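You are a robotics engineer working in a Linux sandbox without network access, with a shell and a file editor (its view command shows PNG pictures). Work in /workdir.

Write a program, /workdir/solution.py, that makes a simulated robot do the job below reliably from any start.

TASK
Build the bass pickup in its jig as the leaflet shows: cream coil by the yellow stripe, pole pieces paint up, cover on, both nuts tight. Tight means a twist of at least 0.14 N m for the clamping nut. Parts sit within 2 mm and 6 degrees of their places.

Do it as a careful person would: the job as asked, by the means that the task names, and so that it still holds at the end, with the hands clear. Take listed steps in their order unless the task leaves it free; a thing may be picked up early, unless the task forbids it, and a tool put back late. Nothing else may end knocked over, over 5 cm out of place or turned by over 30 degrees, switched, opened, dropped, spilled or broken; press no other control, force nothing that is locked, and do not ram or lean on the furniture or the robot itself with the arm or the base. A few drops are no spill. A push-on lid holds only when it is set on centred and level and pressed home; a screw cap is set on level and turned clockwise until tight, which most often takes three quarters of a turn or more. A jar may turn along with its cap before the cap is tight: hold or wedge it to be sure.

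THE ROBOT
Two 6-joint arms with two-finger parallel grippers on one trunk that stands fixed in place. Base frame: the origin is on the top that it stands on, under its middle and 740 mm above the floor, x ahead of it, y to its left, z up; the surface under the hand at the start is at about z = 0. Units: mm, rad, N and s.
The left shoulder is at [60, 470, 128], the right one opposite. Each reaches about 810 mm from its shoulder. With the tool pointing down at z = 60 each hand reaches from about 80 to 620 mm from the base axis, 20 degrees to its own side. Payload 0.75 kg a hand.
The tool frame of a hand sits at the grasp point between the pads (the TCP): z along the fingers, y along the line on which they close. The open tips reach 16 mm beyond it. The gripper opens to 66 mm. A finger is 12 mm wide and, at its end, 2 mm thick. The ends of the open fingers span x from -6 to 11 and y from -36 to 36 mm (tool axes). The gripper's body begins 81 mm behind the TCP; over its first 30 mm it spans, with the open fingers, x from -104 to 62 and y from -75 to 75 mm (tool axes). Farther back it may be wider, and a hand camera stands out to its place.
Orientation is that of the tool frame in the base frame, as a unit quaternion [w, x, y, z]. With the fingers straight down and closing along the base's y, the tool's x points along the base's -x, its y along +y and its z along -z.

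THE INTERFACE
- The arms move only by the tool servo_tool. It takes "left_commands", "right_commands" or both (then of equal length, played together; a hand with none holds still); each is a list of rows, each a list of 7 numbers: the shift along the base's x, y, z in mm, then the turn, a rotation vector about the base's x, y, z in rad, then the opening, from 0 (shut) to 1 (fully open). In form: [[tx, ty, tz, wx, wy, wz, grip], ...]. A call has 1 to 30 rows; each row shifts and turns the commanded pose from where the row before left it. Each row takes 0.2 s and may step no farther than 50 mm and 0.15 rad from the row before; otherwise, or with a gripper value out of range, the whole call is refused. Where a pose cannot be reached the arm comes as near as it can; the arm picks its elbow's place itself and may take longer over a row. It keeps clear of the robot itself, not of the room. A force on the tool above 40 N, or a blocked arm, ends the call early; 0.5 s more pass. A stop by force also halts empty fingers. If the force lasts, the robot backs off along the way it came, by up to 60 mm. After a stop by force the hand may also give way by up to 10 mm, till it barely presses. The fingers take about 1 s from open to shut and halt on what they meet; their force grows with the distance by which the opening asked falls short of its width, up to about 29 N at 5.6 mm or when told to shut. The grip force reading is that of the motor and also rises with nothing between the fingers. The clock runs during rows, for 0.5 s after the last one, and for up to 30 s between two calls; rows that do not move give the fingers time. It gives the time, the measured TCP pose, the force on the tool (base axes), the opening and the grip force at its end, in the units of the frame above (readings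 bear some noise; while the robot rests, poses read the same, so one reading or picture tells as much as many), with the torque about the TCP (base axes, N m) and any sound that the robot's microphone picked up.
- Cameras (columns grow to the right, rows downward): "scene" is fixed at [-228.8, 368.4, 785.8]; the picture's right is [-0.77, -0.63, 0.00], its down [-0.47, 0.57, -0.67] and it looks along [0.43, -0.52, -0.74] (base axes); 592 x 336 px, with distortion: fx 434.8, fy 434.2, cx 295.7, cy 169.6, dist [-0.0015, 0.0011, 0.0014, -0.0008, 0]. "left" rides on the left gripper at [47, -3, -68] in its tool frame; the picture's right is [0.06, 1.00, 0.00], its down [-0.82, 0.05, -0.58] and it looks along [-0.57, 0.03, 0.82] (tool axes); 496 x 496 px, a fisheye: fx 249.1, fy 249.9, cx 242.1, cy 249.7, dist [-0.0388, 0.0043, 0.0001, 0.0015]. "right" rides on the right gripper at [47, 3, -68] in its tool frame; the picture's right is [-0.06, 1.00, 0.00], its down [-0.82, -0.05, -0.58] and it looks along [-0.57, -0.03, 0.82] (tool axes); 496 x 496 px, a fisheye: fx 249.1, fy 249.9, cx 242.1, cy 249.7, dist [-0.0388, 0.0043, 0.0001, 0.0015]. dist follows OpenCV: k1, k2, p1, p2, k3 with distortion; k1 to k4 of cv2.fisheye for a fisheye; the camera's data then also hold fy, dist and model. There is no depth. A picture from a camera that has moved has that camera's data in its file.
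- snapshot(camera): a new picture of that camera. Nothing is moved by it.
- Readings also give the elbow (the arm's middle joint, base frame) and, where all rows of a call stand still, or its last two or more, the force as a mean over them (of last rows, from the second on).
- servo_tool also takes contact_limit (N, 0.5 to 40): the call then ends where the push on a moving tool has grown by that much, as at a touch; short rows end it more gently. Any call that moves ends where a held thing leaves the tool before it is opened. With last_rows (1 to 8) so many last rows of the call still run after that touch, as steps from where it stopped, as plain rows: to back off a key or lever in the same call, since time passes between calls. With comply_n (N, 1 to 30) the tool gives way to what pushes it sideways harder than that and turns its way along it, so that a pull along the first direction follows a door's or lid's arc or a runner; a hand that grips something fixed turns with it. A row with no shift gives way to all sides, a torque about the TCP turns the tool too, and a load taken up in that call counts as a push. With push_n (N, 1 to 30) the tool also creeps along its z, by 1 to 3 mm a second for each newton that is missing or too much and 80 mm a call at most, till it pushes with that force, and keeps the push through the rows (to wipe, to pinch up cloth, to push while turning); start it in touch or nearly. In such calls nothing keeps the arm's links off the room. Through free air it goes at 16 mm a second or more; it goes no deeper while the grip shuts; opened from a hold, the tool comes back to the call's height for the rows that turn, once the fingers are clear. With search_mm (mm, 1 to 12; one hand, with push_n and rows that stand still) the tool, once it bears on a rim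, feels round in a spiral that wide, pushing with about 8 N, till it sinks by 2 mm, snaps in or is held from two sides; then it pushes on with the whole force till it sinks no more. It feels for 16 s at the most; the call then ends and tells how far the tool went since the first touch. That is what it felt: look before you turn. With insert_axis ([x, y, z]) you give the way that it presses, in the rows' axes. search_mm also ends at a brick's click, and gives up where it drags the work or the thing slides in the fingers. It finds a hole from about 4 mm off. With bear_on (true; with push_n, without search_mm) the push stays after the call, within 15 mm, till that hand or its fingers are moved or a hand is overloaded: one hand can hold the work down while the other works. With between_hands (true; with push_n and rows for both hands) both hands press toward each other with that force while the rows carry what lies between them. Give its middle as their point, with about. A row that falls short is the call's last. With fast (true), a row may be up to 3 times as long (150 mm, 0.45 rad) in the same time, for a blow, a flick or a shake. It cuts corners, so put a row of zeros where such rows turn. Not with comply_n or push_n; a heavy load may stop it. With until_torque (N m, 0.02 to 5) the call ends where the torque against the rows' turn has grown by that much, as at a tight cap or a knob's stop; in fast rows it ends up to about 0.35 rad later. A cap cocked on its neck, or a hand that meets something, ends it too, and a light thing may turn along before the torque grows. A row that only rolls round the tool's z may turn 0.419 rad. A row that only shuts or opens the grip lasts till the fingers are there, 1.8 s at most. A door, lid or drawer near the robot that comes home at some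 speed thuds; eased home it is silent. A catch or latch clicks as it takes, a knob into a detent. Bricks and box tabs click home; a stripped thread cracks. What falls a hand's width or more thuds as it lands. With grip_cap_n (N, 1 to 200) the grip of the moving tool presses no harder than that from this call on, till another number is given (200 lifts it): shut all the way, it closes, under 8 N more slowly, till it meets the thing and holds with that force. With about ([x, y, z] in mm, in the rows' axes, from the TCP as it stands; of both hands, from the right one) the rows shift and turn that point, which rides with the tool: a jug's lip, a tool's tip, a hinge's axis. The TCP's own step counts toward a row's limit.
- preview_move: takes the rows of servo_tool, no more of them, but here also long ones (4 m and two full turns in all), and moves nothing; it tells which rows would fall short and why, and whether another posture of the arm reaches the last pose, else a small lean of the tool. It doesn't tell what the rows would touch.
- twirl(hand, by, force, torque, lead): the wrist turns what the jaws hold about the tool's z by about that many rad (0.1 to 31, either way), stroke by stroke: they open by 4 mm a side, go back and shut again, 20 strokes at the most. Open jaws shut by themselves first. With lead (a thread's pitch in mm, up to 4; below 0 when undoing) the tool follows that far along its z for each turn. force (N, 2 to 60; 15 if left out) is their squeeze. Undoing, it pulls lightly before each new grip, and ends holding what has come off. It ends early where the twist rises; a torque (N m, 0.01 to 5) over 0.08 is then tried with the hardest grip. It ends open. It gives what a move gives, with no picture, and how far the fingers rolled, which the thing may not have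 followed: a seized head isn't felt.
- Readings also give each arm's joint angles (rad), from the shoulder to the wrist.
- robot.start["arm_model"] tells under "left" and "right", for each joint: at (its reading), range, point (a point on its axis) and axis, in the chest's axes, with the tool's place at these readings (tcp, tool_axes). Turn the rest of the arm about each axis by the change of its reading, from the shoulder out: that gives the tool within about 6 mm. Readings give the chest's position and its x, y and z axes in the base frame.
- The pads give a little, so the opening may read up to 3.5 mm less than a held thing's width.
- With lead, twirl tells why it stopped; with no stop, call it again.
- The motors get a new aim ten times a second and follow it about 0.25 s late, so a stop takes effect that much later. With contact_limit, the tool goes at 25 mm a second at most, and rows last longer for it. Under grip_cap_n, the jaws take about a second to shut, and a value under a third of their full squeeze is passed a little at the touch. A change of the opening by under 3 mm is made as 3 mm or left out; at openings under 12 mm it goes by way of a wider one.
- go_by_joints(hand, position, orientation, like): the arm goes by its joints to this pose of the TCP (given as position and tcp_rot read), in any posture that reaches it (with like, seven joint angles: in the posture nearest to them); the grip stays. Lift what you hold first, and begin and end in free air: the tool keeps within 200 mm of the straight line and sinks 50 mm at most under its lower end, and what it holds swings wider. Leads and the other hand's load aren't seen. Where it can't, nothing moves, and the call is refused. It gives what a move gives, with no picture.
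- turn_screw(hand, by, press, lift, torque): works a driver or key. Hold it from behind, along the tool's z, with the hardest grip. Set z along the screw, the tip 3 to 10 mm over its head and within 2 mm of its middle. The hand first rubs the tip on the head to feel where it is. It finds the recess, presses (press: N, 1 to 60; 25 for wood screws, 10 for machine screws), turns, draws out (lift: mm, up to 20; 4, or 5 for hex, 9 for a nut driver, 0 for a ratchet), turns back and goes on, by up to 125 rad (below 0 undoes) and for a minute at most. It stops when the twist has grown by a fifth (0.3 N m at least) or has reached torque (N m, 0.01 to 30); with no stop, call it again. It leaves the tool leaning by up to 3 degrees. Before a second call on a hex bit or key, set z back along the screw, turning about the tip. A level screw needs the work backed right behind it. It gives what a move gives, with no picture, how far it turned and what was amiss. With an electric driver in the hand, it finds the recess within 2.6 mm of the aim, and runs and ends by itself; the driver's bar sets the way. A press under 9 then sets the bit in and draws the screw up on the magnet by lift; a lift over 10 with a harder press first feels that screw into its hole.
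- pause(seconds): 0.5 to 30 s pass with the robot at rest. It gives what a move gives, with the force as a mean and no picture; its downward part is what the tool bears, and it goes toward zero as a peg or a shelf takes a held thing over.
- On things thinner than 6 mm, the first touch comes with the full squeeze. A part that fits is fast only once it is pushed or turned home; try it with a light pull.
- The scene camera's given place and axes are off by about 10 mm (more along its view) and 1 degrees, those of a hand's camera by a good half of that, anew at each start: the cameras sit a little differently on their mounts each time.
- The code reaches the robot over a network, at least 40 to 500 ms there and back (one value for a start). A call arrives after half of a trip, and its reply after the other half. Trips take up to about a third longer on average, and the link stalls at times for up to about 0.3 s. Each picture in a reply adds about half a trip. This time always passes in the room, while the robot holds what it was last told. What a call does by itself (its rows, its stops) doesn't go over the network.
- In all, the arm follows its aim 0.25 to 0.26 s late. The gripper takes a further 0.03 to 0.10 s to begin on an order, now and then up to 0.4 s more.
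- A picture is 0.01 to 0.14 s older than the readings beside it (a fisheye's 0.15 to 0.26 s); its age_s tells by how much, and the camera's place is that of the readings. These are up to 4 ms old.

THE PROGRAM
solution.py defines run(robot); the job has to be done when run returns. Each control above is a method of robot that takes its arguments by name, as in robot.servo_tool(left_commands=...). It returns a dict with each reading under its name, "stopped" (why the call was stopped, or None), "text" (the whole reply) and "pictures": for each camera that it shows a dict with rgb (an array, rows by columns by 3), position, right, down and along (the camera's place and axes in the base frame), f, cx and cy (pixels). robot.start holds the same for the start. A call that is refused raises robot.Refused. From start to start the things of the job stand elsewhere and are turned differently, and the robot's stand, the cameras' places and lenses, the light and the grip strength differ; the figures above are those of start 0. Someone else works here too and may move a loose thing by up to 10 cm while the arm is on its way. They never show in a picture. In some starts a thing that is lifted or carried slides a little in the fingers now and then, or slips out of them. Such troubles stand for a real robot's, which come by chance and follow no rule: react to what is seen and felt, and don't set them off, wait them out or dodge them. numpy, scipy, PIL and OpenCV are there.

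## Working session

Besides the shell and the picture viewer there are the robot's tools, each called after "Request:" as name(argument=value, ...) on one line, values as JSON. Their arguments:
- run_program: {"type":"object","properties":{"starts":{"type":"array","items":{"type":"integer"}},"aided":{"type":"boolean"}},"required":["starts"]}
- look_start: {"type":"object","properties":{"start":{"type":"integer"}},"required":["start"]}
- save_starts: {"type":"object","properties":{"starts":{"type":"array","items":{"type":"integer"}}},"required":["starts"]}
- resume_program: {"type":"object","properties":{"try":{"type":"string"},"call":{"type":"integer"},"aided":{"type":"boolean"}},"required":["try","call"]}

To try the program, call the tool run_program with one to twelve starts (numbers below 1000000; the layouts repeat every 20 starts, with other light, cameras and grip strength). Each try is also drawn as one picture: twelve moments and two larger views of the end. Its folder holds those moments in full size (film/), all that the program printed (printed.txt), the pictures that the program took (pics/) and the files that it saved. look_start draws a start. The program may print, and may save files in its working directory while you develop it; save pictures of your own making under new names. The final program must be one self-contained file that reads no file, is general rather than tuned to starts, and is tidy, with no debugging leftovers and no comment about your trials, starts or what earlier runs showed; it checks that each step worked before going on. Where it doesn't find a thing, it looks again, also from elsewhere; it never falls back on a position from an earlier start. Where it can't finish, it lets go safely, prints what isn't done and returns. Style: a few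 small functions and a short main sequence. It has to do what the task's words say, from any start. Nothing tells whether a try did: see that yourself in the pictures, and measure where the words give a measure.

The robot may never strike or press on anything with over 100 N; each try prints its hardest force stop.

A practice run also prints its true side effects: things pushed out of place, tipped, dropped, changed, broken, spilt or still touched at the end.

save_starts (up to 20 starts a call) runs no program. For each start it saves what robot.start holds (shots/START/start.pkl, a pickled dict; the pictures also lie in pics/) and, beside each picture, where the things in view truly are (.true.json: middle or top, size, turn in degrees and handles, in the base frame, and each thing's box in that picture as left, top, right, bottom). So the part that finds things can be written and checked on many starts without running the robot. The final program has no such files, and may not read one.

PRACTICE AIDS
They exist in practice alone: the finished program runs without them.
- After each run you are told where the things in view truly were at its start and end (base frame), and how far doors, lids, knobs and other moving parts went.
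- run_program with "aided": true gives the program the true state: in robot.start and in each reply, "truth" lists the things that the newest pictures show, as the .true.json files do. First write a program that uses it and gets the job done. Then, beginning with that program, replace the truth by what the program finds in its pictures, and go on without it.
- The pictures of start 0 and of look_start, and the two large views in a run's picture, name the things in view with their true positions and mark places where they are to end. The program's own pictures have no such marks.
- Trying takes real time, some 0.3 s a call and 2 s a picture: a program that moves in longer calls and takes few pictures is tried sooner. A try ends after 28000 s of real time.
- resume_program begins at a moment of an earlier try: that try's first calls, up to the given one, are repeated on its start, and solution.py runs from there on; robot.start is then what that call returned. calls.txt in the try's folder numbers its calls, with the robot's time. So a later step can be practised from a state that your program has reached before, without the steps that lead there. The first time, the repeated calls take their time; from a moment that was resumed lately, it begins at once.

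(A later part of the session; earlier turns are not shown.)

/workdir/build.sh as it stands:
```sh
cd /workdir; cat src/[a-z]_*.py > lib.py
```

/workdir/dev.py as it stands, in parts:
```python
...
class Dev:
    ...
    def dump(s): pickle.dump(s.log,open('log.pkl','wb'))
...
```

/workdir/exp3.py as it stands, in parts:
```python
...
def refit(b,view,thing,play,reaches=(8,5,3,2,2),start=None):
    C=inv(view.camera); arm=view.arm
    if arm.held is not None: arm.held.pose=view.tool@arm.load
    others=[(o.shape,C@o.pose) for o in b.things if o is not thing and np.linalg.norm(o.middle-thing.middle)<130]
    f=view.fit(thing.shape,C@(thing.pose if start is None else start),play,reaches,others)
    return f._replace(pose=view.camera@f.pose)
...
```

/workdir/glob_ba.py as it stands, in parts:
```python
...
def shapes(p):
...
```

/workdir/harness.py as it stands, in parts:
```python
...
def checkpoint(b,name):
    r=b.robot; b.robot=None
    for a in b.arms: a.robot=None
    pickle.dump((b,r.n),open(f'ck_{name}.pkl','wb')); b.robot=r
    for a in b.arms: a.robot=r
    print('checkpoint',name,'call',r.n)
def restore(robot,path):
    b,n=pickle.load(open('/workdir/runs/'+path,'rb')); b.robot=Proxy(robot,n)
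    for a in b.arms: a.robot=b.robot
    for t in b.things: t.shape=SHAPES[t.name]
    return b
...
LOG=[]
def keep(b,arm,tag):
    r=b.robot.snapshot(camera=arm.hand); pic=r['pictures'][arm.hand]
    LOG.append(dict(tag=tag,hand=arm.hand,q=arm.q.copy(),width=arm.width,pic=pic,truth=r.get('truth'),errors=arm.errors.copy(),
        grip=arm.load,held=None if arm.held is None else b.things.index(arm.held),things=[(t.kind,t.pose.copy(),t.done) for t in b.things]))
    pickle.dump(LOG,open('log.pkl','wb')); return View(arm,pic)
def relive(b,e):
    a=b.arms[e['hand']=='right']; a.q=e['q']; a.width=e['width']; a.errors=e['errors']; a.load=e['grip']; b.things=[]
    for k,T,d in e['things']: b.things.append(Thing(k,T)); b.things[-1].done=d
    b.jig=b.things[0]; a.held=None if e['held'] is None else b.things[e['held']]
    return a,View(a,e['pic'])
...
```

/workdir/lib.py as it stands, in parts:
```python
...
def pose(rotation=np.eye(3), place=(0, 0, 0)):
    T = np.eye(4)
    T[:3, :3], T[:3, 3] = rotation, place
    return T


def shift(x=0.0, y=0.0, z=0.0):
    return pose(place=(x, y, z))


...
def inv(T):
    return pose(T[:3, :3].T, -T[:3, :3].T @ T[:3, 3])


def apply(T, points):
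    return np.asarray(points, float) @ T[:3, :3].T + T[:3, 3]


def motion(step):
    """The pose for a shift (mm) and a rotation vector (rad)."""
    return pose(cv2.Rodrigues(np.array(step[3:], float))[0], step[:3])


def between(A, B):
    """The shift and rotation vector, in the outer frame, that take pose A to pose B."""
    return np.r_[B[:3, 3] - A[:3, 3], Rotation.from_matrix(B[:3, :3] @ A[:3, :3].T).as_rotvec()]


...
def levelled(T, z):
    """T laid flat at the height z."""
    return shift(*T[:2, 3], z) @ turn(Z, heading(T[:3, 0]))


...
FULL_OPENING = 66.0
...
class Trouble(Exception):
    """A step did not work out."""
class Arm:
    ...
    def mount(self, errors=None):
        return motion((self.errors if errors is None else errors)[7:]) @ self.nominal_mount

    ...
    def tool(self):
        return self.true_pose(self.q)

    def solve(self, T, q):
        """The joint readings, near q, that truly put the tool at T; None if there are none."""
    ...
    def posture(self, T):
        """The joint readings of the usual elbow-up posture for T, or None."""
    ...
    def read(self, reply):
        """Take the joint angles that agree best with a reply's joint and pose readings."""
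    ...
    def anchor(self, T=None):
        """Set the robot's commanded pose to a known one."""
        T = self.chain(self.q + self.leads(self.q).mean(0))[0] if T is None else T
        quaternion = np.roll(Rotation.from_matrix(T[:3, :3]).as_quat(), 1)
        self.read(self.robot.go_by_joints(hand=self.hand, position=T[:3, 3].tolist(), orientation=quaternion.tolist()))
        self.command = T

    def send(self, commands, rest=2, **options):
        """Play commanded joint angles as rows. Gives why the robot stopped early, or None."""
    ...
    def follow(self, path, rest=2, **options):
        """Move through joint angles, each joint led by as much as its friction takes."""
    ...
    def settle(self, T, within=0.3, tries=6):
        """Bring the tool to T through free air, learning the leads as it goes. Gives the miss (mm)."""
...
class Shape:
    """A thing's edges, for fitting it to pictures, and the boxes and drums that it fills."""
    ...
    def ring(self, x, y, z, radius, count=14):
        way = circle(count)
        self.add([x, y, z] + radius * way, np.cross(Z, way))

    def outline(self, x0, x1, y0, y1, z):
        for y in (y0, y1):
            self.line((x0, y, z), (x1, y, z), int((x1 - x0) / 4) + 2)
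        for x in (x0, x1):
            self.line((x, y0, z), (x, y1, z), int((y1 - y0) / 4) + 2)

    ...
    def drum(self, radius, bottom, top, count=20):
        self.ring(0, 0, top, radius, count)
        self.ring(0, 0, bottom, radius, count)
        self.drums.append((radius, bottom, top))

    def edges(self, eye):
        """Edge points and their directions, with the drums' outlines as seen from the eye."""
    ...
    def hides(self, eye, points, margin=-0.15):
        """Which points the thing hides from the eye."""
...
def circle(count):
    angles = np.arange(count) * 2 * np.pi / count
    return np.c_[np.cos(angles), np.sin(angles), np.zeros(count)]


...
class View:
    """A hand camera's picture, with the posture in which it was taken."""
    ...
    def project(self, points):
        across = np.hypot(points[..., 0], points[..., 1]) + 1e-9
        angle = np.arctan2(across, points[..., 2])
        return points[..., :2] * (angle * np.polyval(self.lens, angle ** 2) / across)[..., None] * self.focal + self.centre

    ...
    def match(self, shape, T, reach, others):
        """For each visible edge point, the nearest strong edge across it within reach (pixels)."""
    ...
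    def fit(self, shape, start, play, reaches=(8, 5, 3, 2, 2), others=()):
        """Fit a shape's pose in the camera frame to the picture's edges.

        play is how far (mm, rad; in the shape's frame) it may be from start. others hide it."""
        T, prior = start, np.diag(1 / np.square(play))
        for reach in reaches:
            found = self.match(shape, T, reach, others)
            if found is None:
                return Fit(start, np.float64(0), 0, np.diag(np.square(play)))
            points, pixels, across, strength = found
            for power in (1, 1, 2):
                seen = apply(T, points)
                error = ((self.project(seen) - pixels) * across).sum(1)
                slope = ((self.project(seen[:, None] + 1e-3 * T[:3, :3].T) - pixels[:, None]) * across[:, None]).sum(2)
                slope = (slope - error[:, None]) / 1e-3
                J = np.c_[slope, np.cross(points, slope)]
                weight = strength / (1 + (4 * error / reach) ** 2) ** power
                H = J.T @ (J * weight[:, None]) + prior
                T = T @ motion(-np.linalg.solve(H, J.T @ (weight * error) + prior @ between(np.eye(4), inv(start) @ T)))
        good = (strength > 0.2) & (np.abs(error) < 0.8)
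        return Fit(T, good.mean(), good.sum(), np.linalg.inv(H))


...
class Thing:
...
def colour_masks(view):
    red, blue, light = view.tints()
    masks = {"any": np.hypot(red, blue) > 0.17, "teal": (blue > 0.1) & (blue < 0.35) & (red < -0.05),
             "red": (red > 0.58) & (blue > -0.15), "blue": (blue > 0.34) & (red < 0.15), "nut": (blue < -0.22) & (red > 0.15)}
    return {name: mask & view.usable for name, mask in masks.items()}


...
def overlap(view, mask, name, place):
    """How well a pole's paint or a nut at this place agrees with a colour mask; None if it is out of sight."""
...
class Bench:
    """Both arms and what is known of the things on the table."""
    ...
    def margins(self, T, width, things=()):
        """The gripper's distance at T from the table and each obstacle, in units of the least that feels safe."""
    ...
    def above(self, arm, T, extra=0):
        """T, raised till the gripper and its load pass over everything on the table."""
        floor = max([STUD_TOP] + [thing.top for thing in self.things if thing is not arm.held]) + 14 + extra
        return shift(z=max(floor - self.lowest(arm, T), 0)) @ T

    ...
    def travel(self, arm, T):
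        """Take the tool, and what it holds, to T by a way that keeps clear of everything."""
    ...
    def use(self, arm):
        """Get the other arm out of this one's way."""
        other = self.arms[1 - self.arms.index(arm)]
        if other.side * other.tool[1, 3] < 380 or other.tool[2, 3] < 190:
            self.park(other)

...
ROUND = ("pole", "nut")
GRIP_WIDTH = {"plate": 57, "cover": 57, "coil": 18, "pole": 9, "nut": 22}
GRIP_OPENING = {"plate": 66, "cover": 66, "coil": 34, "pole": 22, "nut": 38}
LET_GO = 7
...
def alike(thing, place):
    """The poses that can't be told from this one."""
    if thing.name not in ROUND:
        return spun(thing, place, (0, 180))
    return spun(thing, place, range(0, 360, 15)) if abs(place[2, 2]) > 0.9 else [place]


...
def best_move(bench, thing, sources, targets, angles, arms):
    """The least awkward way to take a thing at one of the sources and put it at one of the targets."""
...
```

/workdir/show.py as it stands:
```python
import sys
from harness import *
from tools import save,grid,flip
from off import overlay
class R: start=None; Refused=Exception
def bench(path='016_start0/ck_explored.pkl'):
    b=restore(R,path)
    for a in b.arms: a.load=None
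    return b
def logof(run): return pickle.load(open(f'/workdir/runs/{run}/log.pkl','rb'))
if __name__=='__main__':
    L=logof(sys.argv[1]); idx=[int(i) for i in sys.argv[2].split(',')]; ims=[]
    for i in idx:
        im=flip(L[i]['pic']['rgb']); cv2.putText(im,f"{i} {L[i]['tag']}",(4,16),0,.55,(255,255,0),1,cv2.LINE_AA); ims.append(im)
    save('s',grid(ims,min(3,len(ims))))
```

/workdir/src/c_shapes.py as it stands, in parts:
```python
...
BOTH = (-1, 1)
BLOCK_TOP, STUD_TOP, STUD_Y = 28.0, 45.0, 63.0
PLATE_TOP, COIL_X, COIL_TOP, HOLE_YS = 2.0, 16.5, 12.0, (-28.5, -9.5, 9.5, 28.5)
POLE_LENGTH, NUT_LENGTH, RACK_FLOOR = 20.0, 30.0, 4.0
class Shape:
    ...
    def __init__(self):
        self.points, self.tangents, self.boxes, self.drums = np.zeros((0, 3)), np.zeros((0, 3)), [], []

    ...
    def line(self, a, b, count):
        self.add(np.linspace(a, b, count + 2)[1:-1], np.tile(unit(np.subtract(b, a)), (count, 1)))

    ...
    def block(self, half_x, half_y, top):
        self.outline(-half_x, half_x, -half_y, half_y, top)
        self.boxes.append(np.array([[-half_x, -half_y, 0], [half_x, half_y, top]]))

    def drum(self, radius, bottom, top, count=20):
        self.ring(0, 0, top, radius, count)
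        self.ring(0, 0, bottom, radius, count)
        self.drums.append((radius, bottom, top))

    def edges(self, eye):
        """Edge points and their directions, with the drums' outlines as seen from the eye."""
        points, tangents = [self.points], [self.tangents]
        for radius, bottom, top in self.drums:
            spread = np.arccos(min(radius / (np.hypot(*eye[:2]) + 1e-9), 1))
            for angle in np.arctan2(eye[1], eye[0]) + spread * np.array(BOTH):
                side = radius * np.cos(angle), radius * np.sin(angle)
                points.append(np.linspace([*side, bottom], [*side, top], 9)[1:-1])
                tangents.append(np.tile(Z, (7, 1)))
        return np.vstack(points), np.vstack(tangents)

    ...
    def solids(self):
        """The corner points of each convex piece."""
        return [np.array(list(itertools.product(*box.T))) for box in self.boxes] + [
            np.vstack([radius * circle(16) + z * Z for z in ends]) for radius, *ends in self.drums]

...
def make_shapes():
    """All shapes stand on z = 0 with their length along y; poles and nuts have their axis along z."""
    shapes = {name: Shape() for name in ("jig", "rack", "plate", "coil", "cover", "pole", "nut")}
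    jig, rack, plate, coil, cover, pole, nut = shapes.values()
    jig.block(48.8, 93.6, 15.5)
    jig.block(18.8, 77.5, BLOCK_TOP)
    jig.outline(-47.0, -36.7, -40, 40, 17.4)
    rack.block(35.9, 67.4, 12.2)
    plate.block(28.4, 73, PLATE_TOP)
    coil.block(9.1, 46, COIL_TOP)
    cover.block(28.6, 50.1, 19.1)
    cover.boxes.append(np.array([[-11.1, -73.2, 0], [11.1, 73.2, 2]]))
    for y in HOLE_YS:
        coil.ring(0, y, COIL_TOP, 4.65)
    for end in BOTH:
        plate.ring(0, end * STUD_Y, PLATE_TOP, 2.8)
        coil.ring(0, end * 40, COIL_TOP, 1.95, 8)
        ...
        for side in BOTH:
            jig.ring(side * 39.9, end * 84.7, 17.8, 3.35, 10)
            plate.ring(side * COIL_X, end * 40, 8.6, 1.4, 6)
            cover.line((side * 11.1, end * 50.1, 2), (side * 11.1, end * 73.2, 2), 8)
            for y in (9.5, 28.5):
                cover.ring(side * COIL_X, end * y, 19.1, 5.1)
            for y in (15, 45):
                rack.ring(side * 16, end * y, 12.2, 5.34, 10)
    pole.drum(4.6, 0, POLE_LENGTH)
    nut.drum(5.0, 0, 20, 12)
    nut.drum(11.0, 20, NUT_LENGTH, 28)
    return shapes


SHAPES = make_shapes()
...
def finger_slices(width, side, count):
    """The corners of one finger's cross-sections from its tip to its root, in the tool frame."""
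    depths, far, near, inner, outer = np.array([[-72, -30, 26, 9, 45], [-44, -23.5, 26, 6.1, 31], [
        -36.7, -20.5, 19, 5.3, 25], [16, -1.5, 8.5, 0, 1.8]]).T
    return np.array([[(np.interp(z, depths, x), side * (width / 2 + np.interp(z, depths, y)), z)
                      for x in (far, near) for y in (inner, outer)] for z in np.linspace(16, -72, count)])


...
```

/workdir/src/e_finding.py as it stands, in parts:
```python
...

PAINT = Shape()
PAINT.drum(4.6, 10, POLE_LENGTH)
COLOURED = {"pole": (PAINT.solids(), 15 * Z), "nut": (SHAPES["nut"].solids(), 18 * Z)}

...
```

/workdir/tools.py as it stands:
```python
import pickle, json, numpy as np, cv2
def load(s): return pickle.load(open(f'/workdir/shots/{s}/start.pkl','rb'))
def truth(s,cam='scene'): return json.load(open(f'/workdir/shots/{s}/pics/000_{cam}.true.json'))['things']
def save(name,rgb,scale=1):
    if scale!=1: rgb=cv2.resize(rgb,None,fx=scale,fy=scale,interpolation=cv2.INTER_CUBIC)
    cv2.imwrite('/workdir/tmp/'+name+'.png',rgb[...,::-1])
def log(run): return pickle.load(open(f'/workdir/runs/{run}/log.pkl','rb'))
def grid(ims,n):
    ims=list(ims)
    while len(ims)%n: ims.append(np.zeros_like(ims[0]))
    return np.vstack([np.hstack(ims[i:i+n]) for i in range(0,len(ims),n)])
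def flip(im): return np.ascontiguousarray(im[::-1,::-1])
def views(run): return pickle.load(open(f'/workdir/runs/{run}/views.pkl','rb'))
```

View /workdir/tmp/s.png

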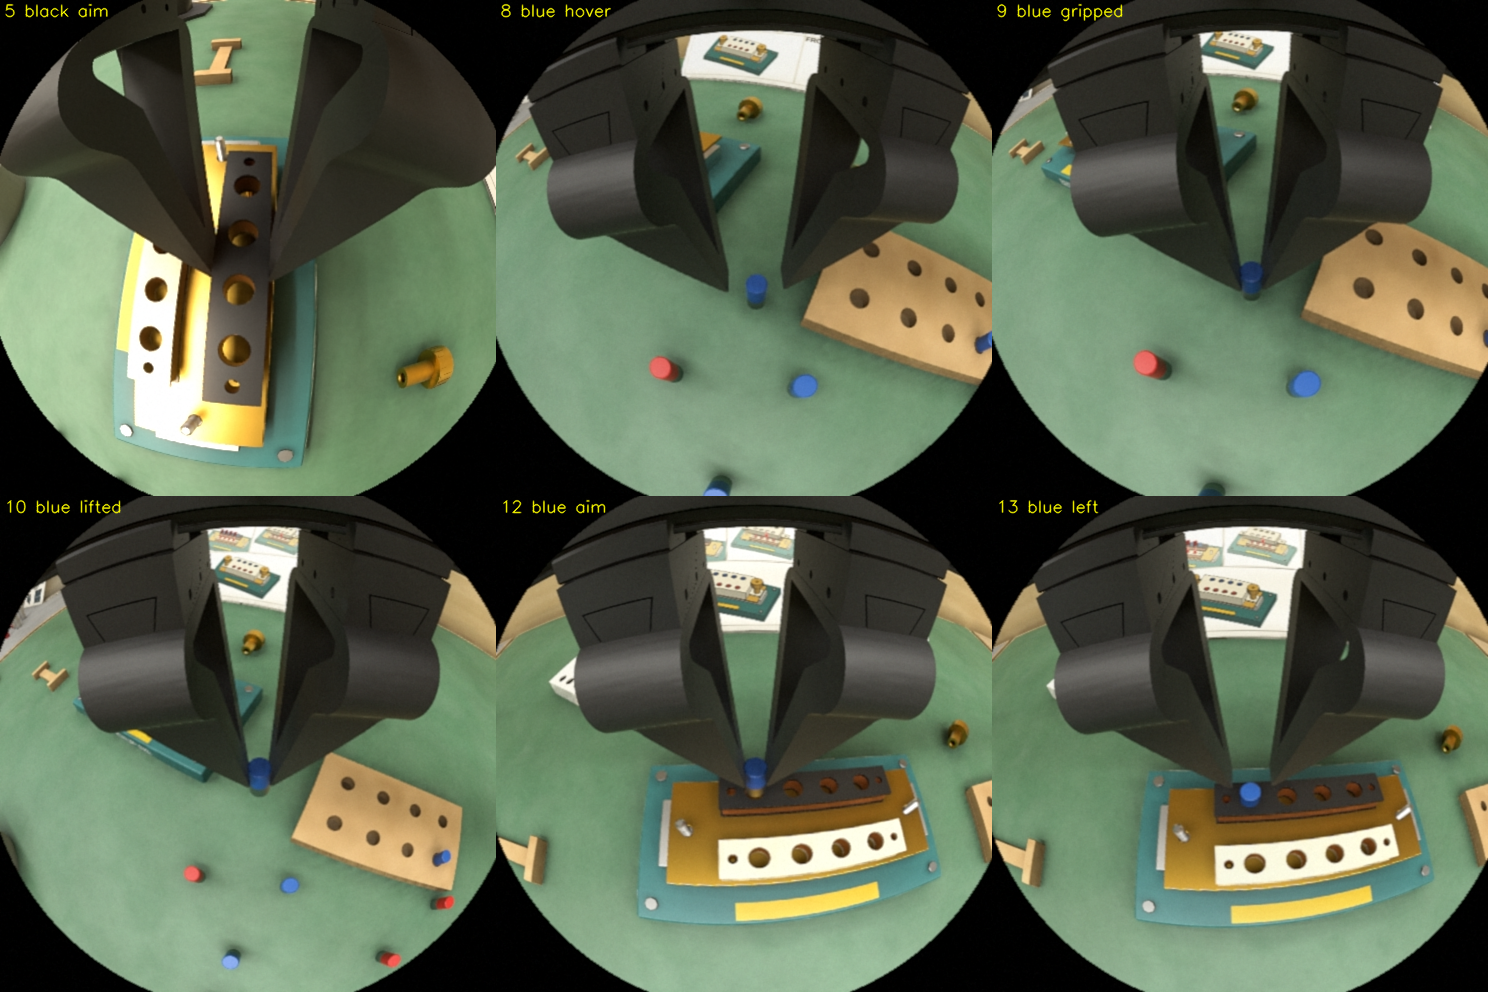

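```bash
cd /workdir && cat >> show.py <<'E'
def crop(v,rgb,P,extra=None,r=45,sc=5):
    c=v.project(apply(inv(v.camera),[P]))[0]
    M=np.array([[-sc,0,(c[0]+r)*sc],[0,-sc,(c[1]+r)*sc]],float)
    im=cv2.warpAffine(rgb,M,(2*r*sc,2*r*sc),flags=cv2.INTER_CUBIC)
    if extra is not None and len(extra):
        for p in v.project(apply(inv(v.camera),extra)): cv2.circle(im,tuple(np.int32((M@[*p,1])*16).tolist()),22,(255,0,255),-1,cv2.LINE_AA,4)
    return im
def shown(v,shape,T):
    eye=apply(inv(T),v.camera[:3,3]); P,_=shape.edges(eye); return apply(T,P[~shape.hides(eye,P)])
def gam(im,g=.6): return (255*(im/255.)**g).astype(np.uint8)
E
cat > t.py <<'E'
from show import *
from exp3 import refit
b=bench(); L=logof('021_start0'); ims=[]
for i in (8,10,12,13):
    a,v=relive(b,L[i]); t=a.held or [t for t in b.things if t.kind=='blue'][0]
    if a.held: t.pose=v.tool@a.load
    ims.append(crop(v,gam(L[i]['pic']['rgb']),t.middle,shown(v,t.shape,t.pose) if i!=13 else None,r=28,sc=8))
a,v=relive(b,L[5]); t=[t for t in b.things if t.kind=='nut'][0]; ims.append(crop(v,L[5]['pic']['rgb'],t.middle,shown(v,t.shape,t.pose),r=45,sc=5)[:448,:448])
a,v=relive(b,L[12]); ims.append(crop(v,L[12]['pic']['rgb'],apply(b.jig.pose,[-16.5,25,42]),r=28,sc=8))
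ims.append(crop(v,gam(L[12]['pic']['rgb']),apply(b.jig.pose,[16.5,0,42]),r=28,sc=8))
L=logof('018_start0');a,v=relive(b,L[4]); t=[t for t in b.things if t.kind=='nut'][0]; ims.append(crop(v,L[4]['pic']['rgb'],t.middle,r=28,sc=8))
save('s',grid(ims,4))
E
python t.py
```

```text
(no output)
```

View /workdir/tmp/s.png

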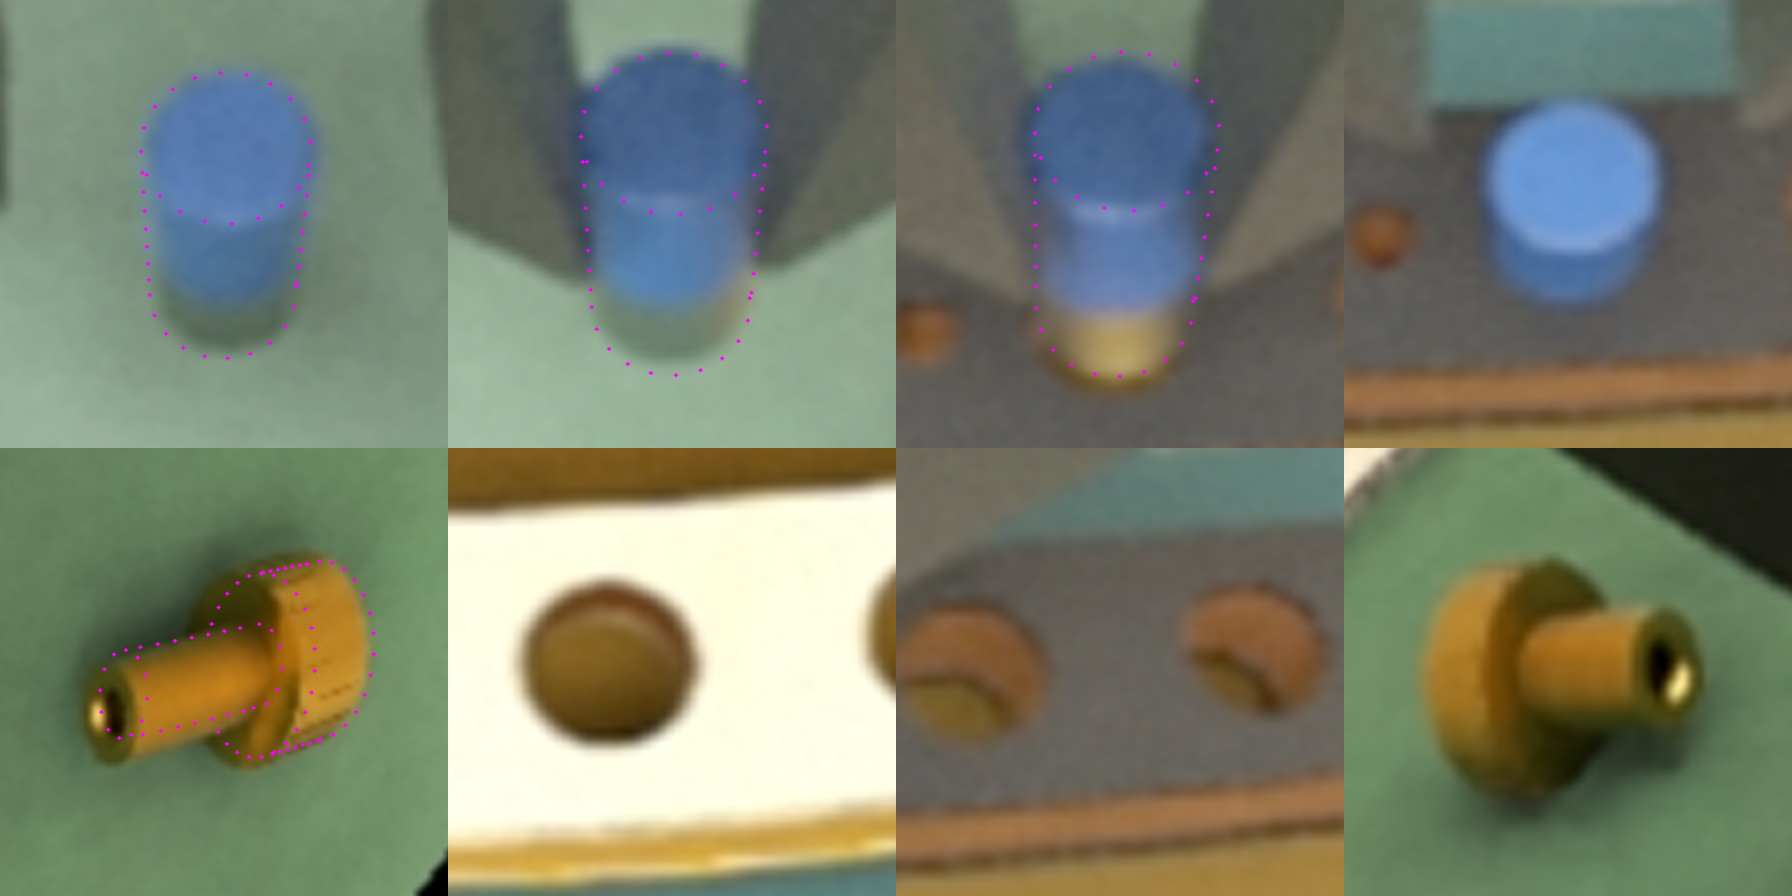

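```bash
cd /workdir && cat > t.py <<'E'
from show import *
b=bench(); L=logof('021_start0')
def mk(r,zp,rb,zb=0):
    s=Shape(); s.drum(r,zp,20,24); s.ring(0,0,zb,rb,24); return s
items=[]
for i in (7,8,9,10):
    a,v=relive(b,L[i])
    for t in b.things:
        if t.name=='pole' and t is not a.held and t.pose[2,3]<1 and np.linalg.norm(t.middle-v.camera[:3,3])<190: items.append((v,inv(v.camera)@t.pose))
def merit(r,zp):
    s=Shape(); s.drum(r,zp,20,24); tot=[]
    for v,T in items:
        f=v.fit(s,T,[8,8,.2,.003,.003,.001])
        if f.score<.6: continue
        P,px,ac,st=v.match(s,f.pose,2,()); e=((v.project(apply(f.pose,P))-px)*ac).sum(1); tot.append(np.minimum(e**2,.6).mean())
    return np.mean(tot),len(tot)
for r in (4.4,4.5,4.6,4.7,4.8): print(r,[np.round(merit(r,zp)[0],3) for zp in (5,6,7,8,9,10,11)],merit(r,8)[1])
E
OMP_NUM_THREADS=1 python t.py | sed 's/np.float64//g'
```

```text
4.4 [(0.223), (0.231), (0.22), (0.199), (0.203), (0.208), (0.211)] 15
4.5 [(0.206), (0.201), (0.196), (0.173), (0.157), (0.159), (0.181)] 15
4.6 [(0.204), (0.197), (0.19), (0.181), (0.159), (0.158), (0.172)] 15
4.7 [(0.248), (0.237), (0.222), (0.21), (0.184), (0.19), (0.205)] 13
4.8 [(0.288), (0.268), (0.254), (0.278), (0.252), (0.243), (0.265)] 13
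```

```bash
cd /workdir && python - <<'E'
p='/workdir/src/c_shapes.py'; s=open(p).read()
s=s.replace("self.points, self.tangents, self.boxes, self.drums = np.zeros((0, 3)), np.zeros((0, 3)), [], []",
"self.points, self.tangents = np.zeros((0, 3)), np.zeros((0, 3))\n        self.boxes, self.drums, self.outlined = [], [], []")
s=s.replace("""        self.drums.append((radius, bottom, top))
""","""        self.drums.append((radius, bottom, top))
        self.outlined.append((radius, bottom, top))
""")
s=s.replace("""        for radius, bottom, top in self.drums:
            spread""","""        for radius, bottom, top in self.outlined:
            spread""")
s=s.replace("    pole.drum(4.6, 0, POLE_LENGTH)\n","    pole.drums.append((4.5, 0, 9.6))\n    pole.drum(4.55, 9.6, POLE_LENGTH, 28)\n")
open(p,'w').write(s)
p='/workdir/src/e_finding.py'; s=open(p).read()
s=s.replace('''PAINT = Shape()
PAINT.drum(4.6, 10, POLE_LENGTH)
COLOURED = {"pole": (PAINT.solids(), 15 * Z)''','''COLOURED = {"pole": (SHAPES["pole"].solids()[1:], 15 * Z)''')
open(p,'w').write(s)
E
sh build.sh
cat > solution.py <<'E'
import sys; sys.path.insert(0,'/workdir')
from exp3 import *
def run(robot):
    b=restore(robot,'021_start0/ck_pole_aimed.pkl'); arm=b.arms[1]; t=arm.held; coil=[t for t in b.things if t.kind=='black'][0]
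    def see():
        v=keep(b,arm,'x'); use=v.usable; v.usable=v.rim; t.pose=v.tool@arm.load
        f=v.fit(t.shape,inv(v.camera)@t.pose,[3,3,.05,.005,.005,.001],(4,3,2,2)); v.usable=use
        L=inv(v.tool)@v.camera@f.pose
        j=refit(b,v,b.jig,[5,5,3,.01,.01,.05]); D=j.pose@inv(b.jig.pose)
        c=refit(b,v,coil,[1,1,.1,.002,.002,.02],(4,3,2,2),D@coil.pose)
        P=c.pose@shift(0,28.5*np.sign(coil.pose[1,1]),0)
        if np.linalg.norm(P[:2,3]-t.pose[:2,3])>20: P=c.pose@shift(0,-28.5*np.sign(coil.pose[1,1]),0)
        print('load',L[:3,3],f.score.round(2),f.count,'hole',P[:3,3]); return L,P
    L,P=see(); arm.load=L
    T0=pose(arm.tool[:3,:3],P[:3,3]-arm.tool[:3,:3]@L[:3,3]); rng=np.random.default_rng(0)
    for k in range(22):
        o=rng.uniform(-1.3,1.3,2); arm.settle(shift(*o,14)@T0,within=.5,tries=2); m0=(arm.tool-T0)[:3,3]
        arm.follow([arm.solve(shift(*o,11.5)@T0,arm.q),arm.solve(shift(*o,7)@T0,arm.q)],rest=3); m1=(arm.tool-T0)[:3,3]
        print(m0,m1,'IN' if m1[2]<9.5 else '--')
        arm.follow([arm.solve(shift(*m1[:2],15)@T0,arm.q)],rest=1)
    see()
    arm.settle(shift(2,1,13)@T0,within=.5,tries=3); t0=arm.reply['time']
    r=b.robot.servo_tool(right_commands=[[0,0,0,0,0,0,0]]*2,push_n=8,search_mm=4); arm.read(r); print(r['time']-t0,(arm.tool-T0)[:3,3],r['text'][:700])
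    see()
E
```

```text
(no output)
```

Request:
resume_program(try="021_start0", call=213, aided=true)

```text
start 0: the program ran to its end; ended at 474 s after 92 calls; force stops 0; side effects: pu coil black is still touched; pu blue is still touched; picture: runs/022_start0/film.png
truly, at the start (base frame, mm): pickup baseplate middle [233.0, 185.0, 18.0], turned -90.0 degrees; pickup coil middle [416.0, 22.0, 6.0], turned 140.0 degrees; pole piece middle [73.0, -230.0, 10.0], turned -43.0 degrees; pole piece middle [144.0, -315.0, 10.0], turned 14.0 degrees; pole piece middle [153.0, -176.0, 10.0], turned 116.0 degrees; pole piece middle [191.0, -347.0, 10.0], turned -127.0 degrees; pickup coil middle [317.0, 140.0, 6.0], turned 90.0 degrees; pole piece middle [173.0, -229.0, 10.0], turned 5.0 degrees; pole piece middle [222.0, -330.0, 14.0], turned -90.0 degrees; pole piece middle [205.0, -193.0, 10.0], turned 113.0 degrees; pole piece middle [114.0, -221.0, 10.0], turned 143.0 degrees; pickup cover middle [426.0, 152.0, 10.0], turned -117.0 degrees; clamping nut middle [379.0, -98.0, 11.0], turned -174.0 degrees; clamping nut middle [330.0, -231.0, 11.0], turned 122.0 degrees; leaflet middle [602.0, -106.0, 133.0], turned -90.0 degrees
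truly, at the end (base frame, mm): pickup baseplate middle [262.0, -51.0, 32.0], turned -90.0 degrees; pickup coil middle [246.0, -51.0, 36.0], turned 90.0 degrees; pole piece middle [73.0, -230.0, 10.0], turned -43.0 degrees; pole piece middle [144.0, -315.0, 10.0], turned 14.0 degrees; pole piece middle [153.0, -176.0, 10.0], turned 116.0 degrees; pole piece middle [191.0, -347.0, 10.0], turned -127.0 degrees; pickup coil middle [279.0, -51.0, 36.0], turned -90.0 degrees; pole piece middle [173.0, -229.0, 10.0], turned 5.0 degrees; pole piece middle [222.0, -330.0, 14.0], turned -90.0 degrees; pole piece middle [279.0, -23.0, 41.0], turned 76.0 degrees; pole piece middle [114.0, -221.0, 10.0], turned 143.0 degrees; pickup cover middle [426.0, 152.0, 10.0], turned -117.0 degrees; clamping nut middle [379.0, -98.0, 11.0], turned -174.0 degrees; clamping nut middle [330.0, -231.0, 11.0], turned 122.0 degrees; leaflet middle [602.0, -106.0, 133.0], turned -90.0 degrees
load [ 2.68  0.65 30.13] 0.67 39 hole [279.06 -22.05  29.61]
[ 0.11 -0.84 13.95] [ 0.68 -0.13 10.63] --
[-0.53 -1.32 14.1 ] [-0.41 -1.34 10.65] --
[ 1.17  1.14 14.55] [1.08 1.02 7.  ] IN
[ 0.31 -0.5  11.7 ] [0.71 0.51 8.26] IN
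[ 0.24  0.4  13.99] [0.78 0.71 8.46] IN
[ 1.29 -1.47 15.92] [ 1.11 -1.64 10.8 ] --
[ 0.92 -0.95 13.76] [ 1.13 -0.6  10.38] --
[ 0.8  -0.51 13.71] [ 0.69 -0.    8.43] IN
[ 1.58  0.3  14.87] [1.18 0.11 7.45] IN
[-1.2   0.31 13.98] [-0.83  0.29 10.68] --
[-1.02 -1.72 13.14] [-1.22 -0.96 10.51] --
[-0.58  0.05 14.16] [1.58 0.2  7.28] IN
[-0.19 -0.5  13.97] [0.41 0.03 9.92] --
[ 0.73  1.56 13.23] [ 1.18  1.3  10.11] --
[ 0.62  0.25 13.37] [1.36 0.56 9.9 ] --
[ 0.62 -0.15 14.82] [1.01 0.09 9.9 ] --
[-1.04  0.99 13.4 ] [-0.44  0.3  10.12] --
[-0.54 -0.3  14.58] [0.56 0.13 9.67] --
[-0.98  0.84 13.91] [0.4  1.67 9.4 ] IN
[ 1.22 -0.67 13.76] [1.17 0.02 9.72] --
[-0.49 -0.09 14.27] [-0.15  0.48  9.7 ] --
[-0.1   0.04 14.49] [ 0.37 -0.1   9.79] --
load [ 1.68  0.58 30.15] 0.64 37 hole [279.82 -21.63  29.53]
  [call 304] servo_tool stopped: stopped in row 2 (right hand): it sank and bears again, or is held from two sides; the commanded pose is now the measured one
8.699999999999989 [ 1.78 -1.06 -1.9 ] time: 473.8
left_position: [233.1, 406.5, 225.6]
left_tcp_rot: [0.017, 0.026, 0.999, 0.024]
left_ft_force: [0.5, 0.5, 0.3]
left_mean force: [0.14, -0.05, -0.06]
left_ft_torque: [-0.01, 0.03, 0.03]
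left_gripper_width: 25.5
left_finger_force: 0.1
left_joint angles: [0.414, -0.593, 0.0, 2.114, -0.056, 1.609, 0.36]
left_elbow: [-48.2, 517.1, 409.9]
right_position: [284.7, -27.1, 57.6]
right_tcp_rot: [0.002, -0.003, 1.0, -0.011]
right_ft_force: [2.4, 5.2, 3.0]
right_mean force: [1.28, 2.14, 9.66]
right_ft_torque: [-0.17, 0.16, -0.02]
right_gripper_width: 8.0
right_finger_force: 29.1
right_joint angles: [1.107, 0.578, 0.0, 1.295, -0.014, 1.285, 1.103]
right_elbow: [155.8, -278.8, 346.9]
right join
load [ 1.67  0.52 30.15] 0.76 44 hole [279.38 -22.51  29.59]
```

```bash
cd /workdir && cat > t.py <<'E'
from show import *
b=bench(); L=logof('021_start0'); ims=[]
P0=[t for t in b.things if t.kind=='plate'][0].pose; S=levelled(P0,0)
sh=Shape(); sh.outline(-12,12,-45,45,14)
for run,i in (('021_start0',5),('021_start0',1),('020_start0',0),('021_start0',12)):
    L=logof(run); a,v=relive(b,L[i]); ims.append(crop(v,L[i]['pic']['rgb'],apply(S,[0,0,7]),apply(S,sh.points),r=56,sc=4))
save('s',grid(ims,4))
E
python t.py
```

```text
(no output)
```

View /workdir/tmp/s.png

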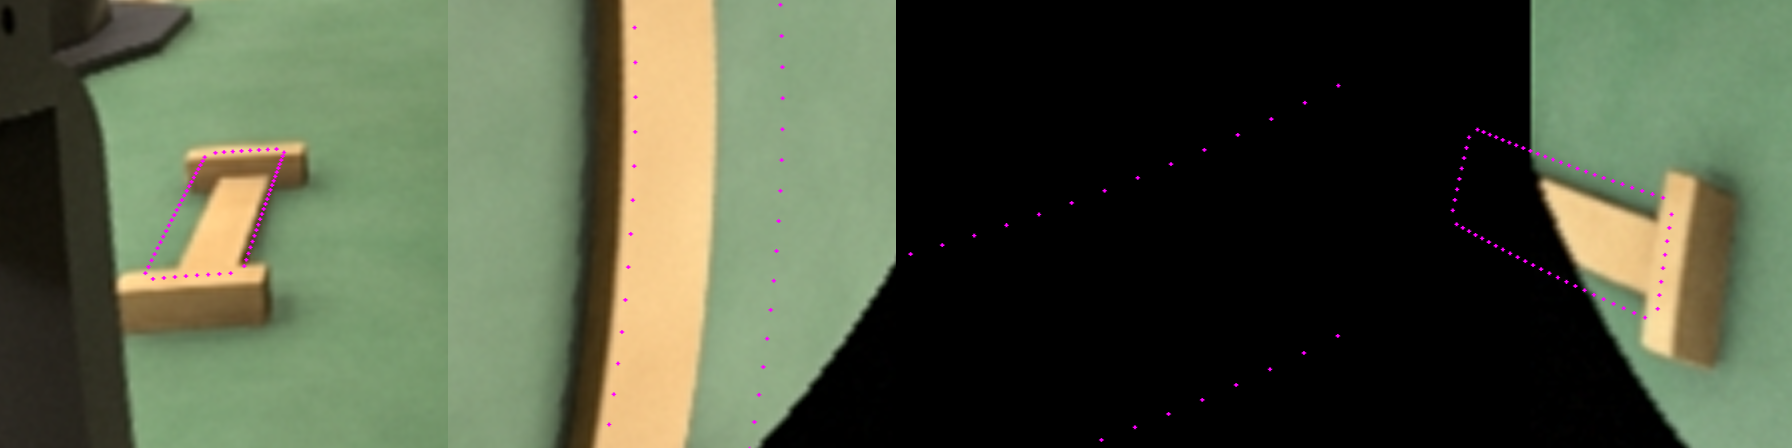

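```bash
cd /workdir && python - <<'E'
p='/workdir/src/c_shapes.py'; s=open(p).read()
s=s.replace('''("jig", "rack", "plate", "coil", "cover", "pole", "nut")}
    jig, rack, plate, coil, cover, pole, nut = shapes.values()''','''("jig", "rack", "stand", "plate", "coil", "cover", "pole", "nut")}
    jig, rack, stand, plate, coil, cover, pole, nut = shapes.values()''')
s=s.replace("    plate.block(28.4","    stand.block(18, 50, 14)\n    plate.block(28.4")
open(p,'w').write(s)
E
cat > src/h_handling.py <<'E'


# -------------------------------------------------------- taking and putting

# How far a thing's pose may be off (mm, rad; in its own frame) where it rests, in the fingers, and once built in.
RESTING = {"flat": [6, 6, 0.8, 0.005, 0.005, 0.1], "standing": [4, 4, 0.6, 0.004, 0.004, 0.001], "lying": [0.8, 4, 4, 0.15, 0.01, 0.001]}
IN_HAND = {"flat": [0.3, 4, 4, 0.1, 0.003, 0.004], "pole": [3, 0.03, 0.05, 0.002, 0.004, 0.001], "nut": [3, 0.03, 0.5, 0.002, 0.02, 0.001]}
JIG_PLAY, BUILT_IN = [5, 5, 3, 0.004, 0.004, 0.03], [1, 1, 0.1, 0.002, 0.002, 0.02]


def refit(bench, view, thing, start, play, reaches=(8, 5, 3, 2, 2)):
    """Fit a thing near start, in the base frame, minding what else stands in the view."""
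    to_camera, held = inv(view.camera), view.arm.held
    if held is not None:
        held.pose = view.tool @ view.arm.load
    others = [(other.shape, to_camera @ other.pose) for other in bench.things
              if other is not thing and np.linalg.norm(other.middle - thing.middle) < 130]
    fit = view.fit(thing.shape, to_camera @ start, play, reaches, others)
    return fit._replace(pose=view.camera @ fit.pose)


def move(arm, T, rest=2):
    """Go straight to a pose close by."""
    goal = arm.solve(T, arm.q)
    path = None if goal is None else arm.line(arm.q, goal)
    why = "a pose is out of reach" if path is None else arm.follow(path, rest)
    if why:
        raise Trouble(why)


def set_jaws(arm, opening):
    arm.opening = opening
    arm.send([], rest=1)
    arm.send([], rest=2)


def track(bench, arm, thing):
    """Make sure that a loose thing still is where it was, and correct its pose."""
    view = bench.look(arm)
    play = RESTING["flat" if thing.name not in ROUND else "standing" if abs(thing.pose[2, 2]) > 0.9 else "lying"]
    fit = max((refit(bench, view, thing, shift(x, y) @ thing.pose, play) for x, y in ((0, 0), (4, 0), (-4, 0), (0, 4), (0, -4))),
              key=lambda fit: fit.count)
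    log("track", thing.kind, fit, thing.pose)
    there = fit.score > 0.6 and fit.count > 0.3 * len(thing.shape.points)
    if there and thing.name in ROUND:
        there = (overlap(view, colour_masks(view)[thing.kind], thing.name, fit.pose) or 0) > 0.4
    if not there:
        raise Trouble(f"the {thing.name} is no longer where it was")
    thing.pose = fit.pose


def take(bench, thing, plan):
    """Grip a loose thing as planned."""
    arm, thing.pose = plan.arm, plan.source
    bench.use(arm)
    arm.opening = GRIP_OPENING[thing.name]
    bench.travel(arm, bench.above(arm, thing.pose @ plan.grip))
    arm.send([], rest=2)
    track(bench, arm, thing)
    tips = apply(thing.pose @ plan.grip, finger_slices(arm.opening, 1, 2)[0])[:, 2].min()
    arm.settle(shift(z=thing.top + 4 - tips) @ thing.pose @ plan.grip, within=1, tries=3)
    track(bench, arm, thing)
    if arm.settle(thing.pose @ plan.grip, within=0.5, tries=4) > 2.5:
        raise Trouble(f"the fingers did not get down round the {thing.name}")
    set_jaws(arm, 0)
    if abs(arm.width + 1 - GRIP_WIDTH[thing.name]) > 2:
        raise Trouble(f"the fingers missed the {thing.name}")
    arm.held, arm.load = thing, squared(inv(arm.tool) @ thing.pose, inv(plan.grip))
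    arm.taken = arm.load


def squared(load, planned):
    """A pose in the tool frame, centred and lined up as the pads do it."""
    step = between(planned, load) * [1, 0, 1, 0, 1, 0]
    return shift(*step[:3]) @ pose(motion(step)[:3, :3] @ planned[:3, :3], planned[:3, 3])


def check_load(bench, view):
    """Measure how the thing lies in the fingers."""
    arm, usable = view.arm, view.usable
    thing = arm.held
    if arm.width < GRIP_WIDTH[thing.name] - 4:
        raise Trouble(f"the {thing.name} slipped out of the fingers")
    view.usable = view.rim if thing.name == "pole" else usable
    start, play = inv(arm.mount()) @ arm.taken, IN_HAND.get(thing.name, IN_HAND["flat"])
    fit = view.fit(thing.shape, start, play)
    view.usable = usable
    log("load", thing.kind, fit, start)
    if fit.score < 0.45:
        raise Trouble(f"the {thing.name} has shifted in the fingers")
    arm.load = arm.mount() @ fit.pose


def let_go(bench, arm):
    """Open the fingers a little and rise clear."""
    if arm.held is not None:
        arm.held.pose = arm.tool @ arm.load
    arm.held = None
    set_jaws(arm, min(max(arm.width + 1 + LET_GO, 16), FULL_OPENING))
    move(arm, bench.above(arm, arm.tool), rest=4)


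def lower(arm, T, floor):
    """Sink toward T in short steps, till the tool is at most floor above it or is held up. Gives its height over T."""
    aim = height = (arm.tool - T)[2, 3]
    while aim > floor and height - aim < 3.5:
        aim = max(aim - 5.5, floor)
        move(arm, shift(z=aim) @ T, rest=3)
        height = (arm.tool - T)[2, 3]
        log("  lower", round(aim, 1), (arm.tool - T)[:3, 3])
    return height


def feel_for_hole(arm):
    arm.read(arm.robot.servo_tool(**{arm.hand + "_commands": [[0.0] * 7] * 2}, push_n=6, search_mm=3, insert_axis=[0, 0, -1]))
    arm.anchor()


# ------------------------------------------------------------------ building

Step = collections.namedtuple("Step", "kind seat base entry")


def make_steps():
    """The leaflet's steps: the part, its seat in the jig, what carries it, and how high above its seat it first meets that."""
    deck = BLOCK_TOP + PLATE_TOP
    sides = {"cream": -COIL_X, "black": COIL_X}
    return ([Step("plate", shift(z=BLOCK_TOP), ["jig"], STUD_TOP - BLOCK_TOP)]
            + [Step(coil, shift(x, 0, deck), ["plate"], 7) for coil, x in sides.items()]
            + [Step(paint, shift(sides[coil], y, deck), [coil], COIL_TOP) for paint, coil in (("blue", "black"), ("red", "cream"))
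               for y in HOLE_YS]
            + [Step("cover", shift(z=deck), ["jig", "cream", "black"], STUD_TOP - deck)]
            + [Step("nut", shift(0, end * STUD_Y, deck + 2), ["jig"], STUD_TOP - deck - 2) for end in BOTH])


def sight_seat(bench, view, step):
    """How the seat, as this view shows it, lies off the place where it is expected."""
    fit = refit(bench, view, bench.jig, bench.jig.pose, JIG_PLAY)
    log("jig", "", fit, bench.jig.pose)
    if fit.count < 25 or fit.score < 0.55:
        raise Trouble("the jig can't be made out")
    drift, offsets = fit.pose @ inv(bench.jig.pose), []
    for thing in bench.things:
        if thing is bench.jig and "jig" in step.base:
            offsets.append(between(thing.pose @ step.seat, drift @ thing.pose @ step.seat))
        elif thing.done and thing.kind in step.base:
            fit = refit(bench, view, thing, drift @ thing.pose, BUILT_IN, (4, 3, 2, 2))
            log("base", thing.kind, fit, drift @ thing.pose)
            carried = (fit.pose if fit.score > 0.55 and fit.count > 25 else drift @ thing.pose) @ inv(thing.pose)
            offsets.append(between(bench.jig.pose @ step.seat, carried @ bench.jig.pose @ step.seat))
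    return np.mean(offsets, 0)


def displaced(T, offset):
    return pose(motion(offset)[:3, :3] @ T[:3, :3], T[:3, 3] + offset[:3])


def aim(bench, arm, step, target):
    """Bring the held part right over its seat. Gives the tool pose at which it is seated."""
    wide, offsets = GRIP_WIDTH[arm.held.name] > 30, []
    for side in (55, -55) if wide else (0,):
        T = bench.above(arm, target @ shift(side) @ inv(arm.load))
        if side == 0 or arm.posture(T) is not None and bench.margins(T, arm.width).min() > 1:
            bench.travel(arm, T)
            arm.send([], rest=2)
            view = bench.look(arm)
            check_load(bench, view)
            offsets.append(sight_seat(bench, view, step))
    if not offsets:
        raise Trouble("the jig can't be looked at")
    seat = displaced(target, np.mean(offsets, 0))
    bench.travel(arm, bench.above(arm, seat @ inv(arm.load)))
    arm.settle(shift(z=step.entry + 4) @ seat @ inv(arm.load), within=0.6, tries=2)
    view = bench.look(arm)
    check_load(bench, view)
    seat = seat if wide else displaced(target, sight_seat(bench, view, step))
    log("settled", arm.settle(shift(z=step.entry + 2.5) @ seat @ inv(arm.load), within=0.35, tries=4))
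    return seat @ inv(arm.load)


def insert(bench, arm, step, target):
    """Lower the held part into its seat."""
    for _ in range(3):
        T = aim(bench, arm, step, target)
        if lower(arm, T, -3) > 1.5:
            feel_for_hole(arm)
            log("felt", (arm.tool - T)[:3, 3])
        if (arm.tool - T)[2, 3] < 1.5:
            return
        move(arm, bench.above(arm, arm.tool))
    raise Trouble(f"the {arm.held.name} would not go into its seat")
E
cat > src/a_log.py <<'E'


def log(*items):
    if len(items) == 4 and hasattr(items[2], "score"):
        d = between(np.eye(4), inv(items[3]) @ items[2].pose)
        items = items[:2] + ("%.2f" % items[2].score, items[2].count, np.r_[d[:3], np.degrees(d[3:])].round(1))
    LINES.append(" ".join(str(np.round(item, 2) if isinstance(item, (np.ndarray, np.floating)) else item) for item in items))
    open("log.txt", "a").write(LINES[-1] + "\n")


LINES = []
E
sh build.sh
cat >> harness.py <<'E'
def spy():
    def look(b,arm): return keep(b,arm,f'{b.robot.n}')
    Bench.look=look
E
python - <<'E'
p='/workdir/harness.py'; s=open(p).read()
s=s.replace("    pickle.dump(LOG,open('log.pkl','wb')); return View(arm,pic)","    pickle.dump(LOG.pop(),open('log.pkl','ab')); keep.n+=1; log(f'[pic {keep.n-1} call {b.robot.n}]'); return View(arm,pic)\nkeep.n=0")
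s=s.replace("grip=arm.load,","grip=arm.load,taken=getattr(arm,'taken',None),")
s=s.replace("a.load=e['grip'];","a.load=e['grip']; a.taken=e.get('taken');")
open(p,'w').write(s)
p='/workdir/show.py'; s=open(p).read()
s=s.replace("def logof(run): return pickle.load(open(f'/workdir/runs/{run}/log.pkl','rb'))","""def logof(run):
    f=open(f'/workdir/runs/{run}/log.pkl','rb'); L=[]
    while f.peek(1): e=pickle.load(f); L+=e if isinstance(e,list) else [e]
    return L""")
open(p,'w').write(s)
E
cat > solution.py <<'E'
import sys; sys.path.insert(0,'/workdir')
from harness import *
def run(robot):
    b=restore(robot,'016_start0/ck_explored.pkl'); spy()
    for a in b.arms: a.load=None
    b.things.append(Thing('stand',levelled([t for t in b.things if t.kind=='plate'][0].pose,0)))
    for k,step in enumerate(make_steps()[:12]):
        seat=b.jig.pose@step.seat; t0=time.time()
        m,t=min(((best_move(b,t,alike(t,t.pose),alike(t,seat),(0,30),b.arms),t) for t in b.things if t.kind==step.kind and not t.done),key=lambda o:o[0].cost)
        log('=====',step.kind,m.cost,m.arm.hand)
        take(b,t,m); insert(b,m.arm,step,m.target); let_go(b,m.arm); t.pose=seat; t.done=True; b.look(m.arm); checkpoint(b,f's{k}')
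E
```

```text
(no output)
```

Request:
resume_program(try="016_start0", call=80, aided=true)

```text
start 0: the program crashed; ended at 378 s after 157 calls; force stops 0; side effects: pu blue is still touched; picture: runs/023_start0/film.png
truly, at the start (base frame, mm): pickup baseplate middle [233.0, 185.0, 18.0], turned -90.0 degrees; pickup coil middle [416.0, 22.0, 6.0], turned 140.0 degrees; pole piece middle [73.0, -230.0, 10.0], turned -43.0 degrees; pole piece middle [144.0, -315.0, 10.0], turned 14.0 degrees; pole piece middle [153.0, -176.0, 10.0], turned 116.0 degrees; pole piece middle [191.0, -347.0, 10.0], turned -127.0 degrees; pickup coil middle [317.0, 140.0, 6.0], turned 90.0 degrees; pole piece middle [173.0, -229.0, 10.0], turned 5.0 degrees; pole piece middle [222.0, -330.0, 14.0], turned -90.0 degrees; pole piece middle [205.0, -193.0, 10.0], turned 113.0 degrees; pole piece middle [114.0, -221.0, 10.0], turned 143.0 degrees; pickup cover middle [426.0, 152.0, 10.0], turned -117.0 degrees; clamping nut middle [379.0, -98.0, 11.0], turned -174.0 degrees; clamping nut middle [330.0, -231.0, 11.0], turned 122.0 degrees; leaflet middle [602.0, -106.0, 133.0], turned -90.0 degrees
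truly, at the end (base frame, mm): pickup baseplate middle [263.0, -50.0, 32.0], turned -90.0 degrees; pickup coil middle [247.0, -50.0, 36.0], turned 90.0 degrees; pole piece middle [73.0, -230.0, 10.0], turned -43.0 degrees; pole piece middle [144.0, -315.0, 10.0], turned 14.0 degrees; pole piece middle [153.0, -176.0, 10.0], turned 116.0 degrees; pole piece middle [191.0, -347.0, 10.0], turned -127.0 degrees; pickup coil middle [280.0, -50.0, 36.0], turned -90.0 degrees; pole piece middle [280.0, -61.0, 77.0], turned 74.0 degrees; pole piece middle [280.0, -78.0, 40.0], turned 109.0 degrees; pole piece middle [114.0, -221.0, 10.0], turned 143.0 degrees; pickup cover middle [426.0, 152.0, 10.0], turned -117.0 degrees; clamping nut middle [379.0, -98.0, 11.0], turned -174.0 degrees; clamping nut middle [330.0, -231.0, 11.0], turned 122.0 degrees; leaflet middle [602.0, -106.0, 133.0], turned -90.0 degrees
checkpoint s0 call 118
checkpoint s1 call 149
checkpoint s2 call 179
checkpoint s3 call 206
Traceback (most recent call last):
  File "solution.py", line 11, in run
    take(b,t,m); insert(b,m.arm,step,m.target); let_go(b,m.arm); t.pose=seat; t.done=True; b.look(m.arm); checkpoint(b,f's{k}')
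                 ~~~~~~^^^^^^^^^^^^^^^^^^^^^^^
  File "/workdir/lib.py", line 1124, in insert
    T = aim(bench, arm, step, target)
  File "/workdir/lib.py", line 1107, in aim
    check_load(bench, view)
    ~~~~~~~~~~^^^^^^^^^^^^^
  File "/workdir/lib.py", line 1030, in check_load
    raise Trouble(f"the {thing.name} has shifted in the fingers")
lib.Trouble: the pole has shifted in the fingers
```

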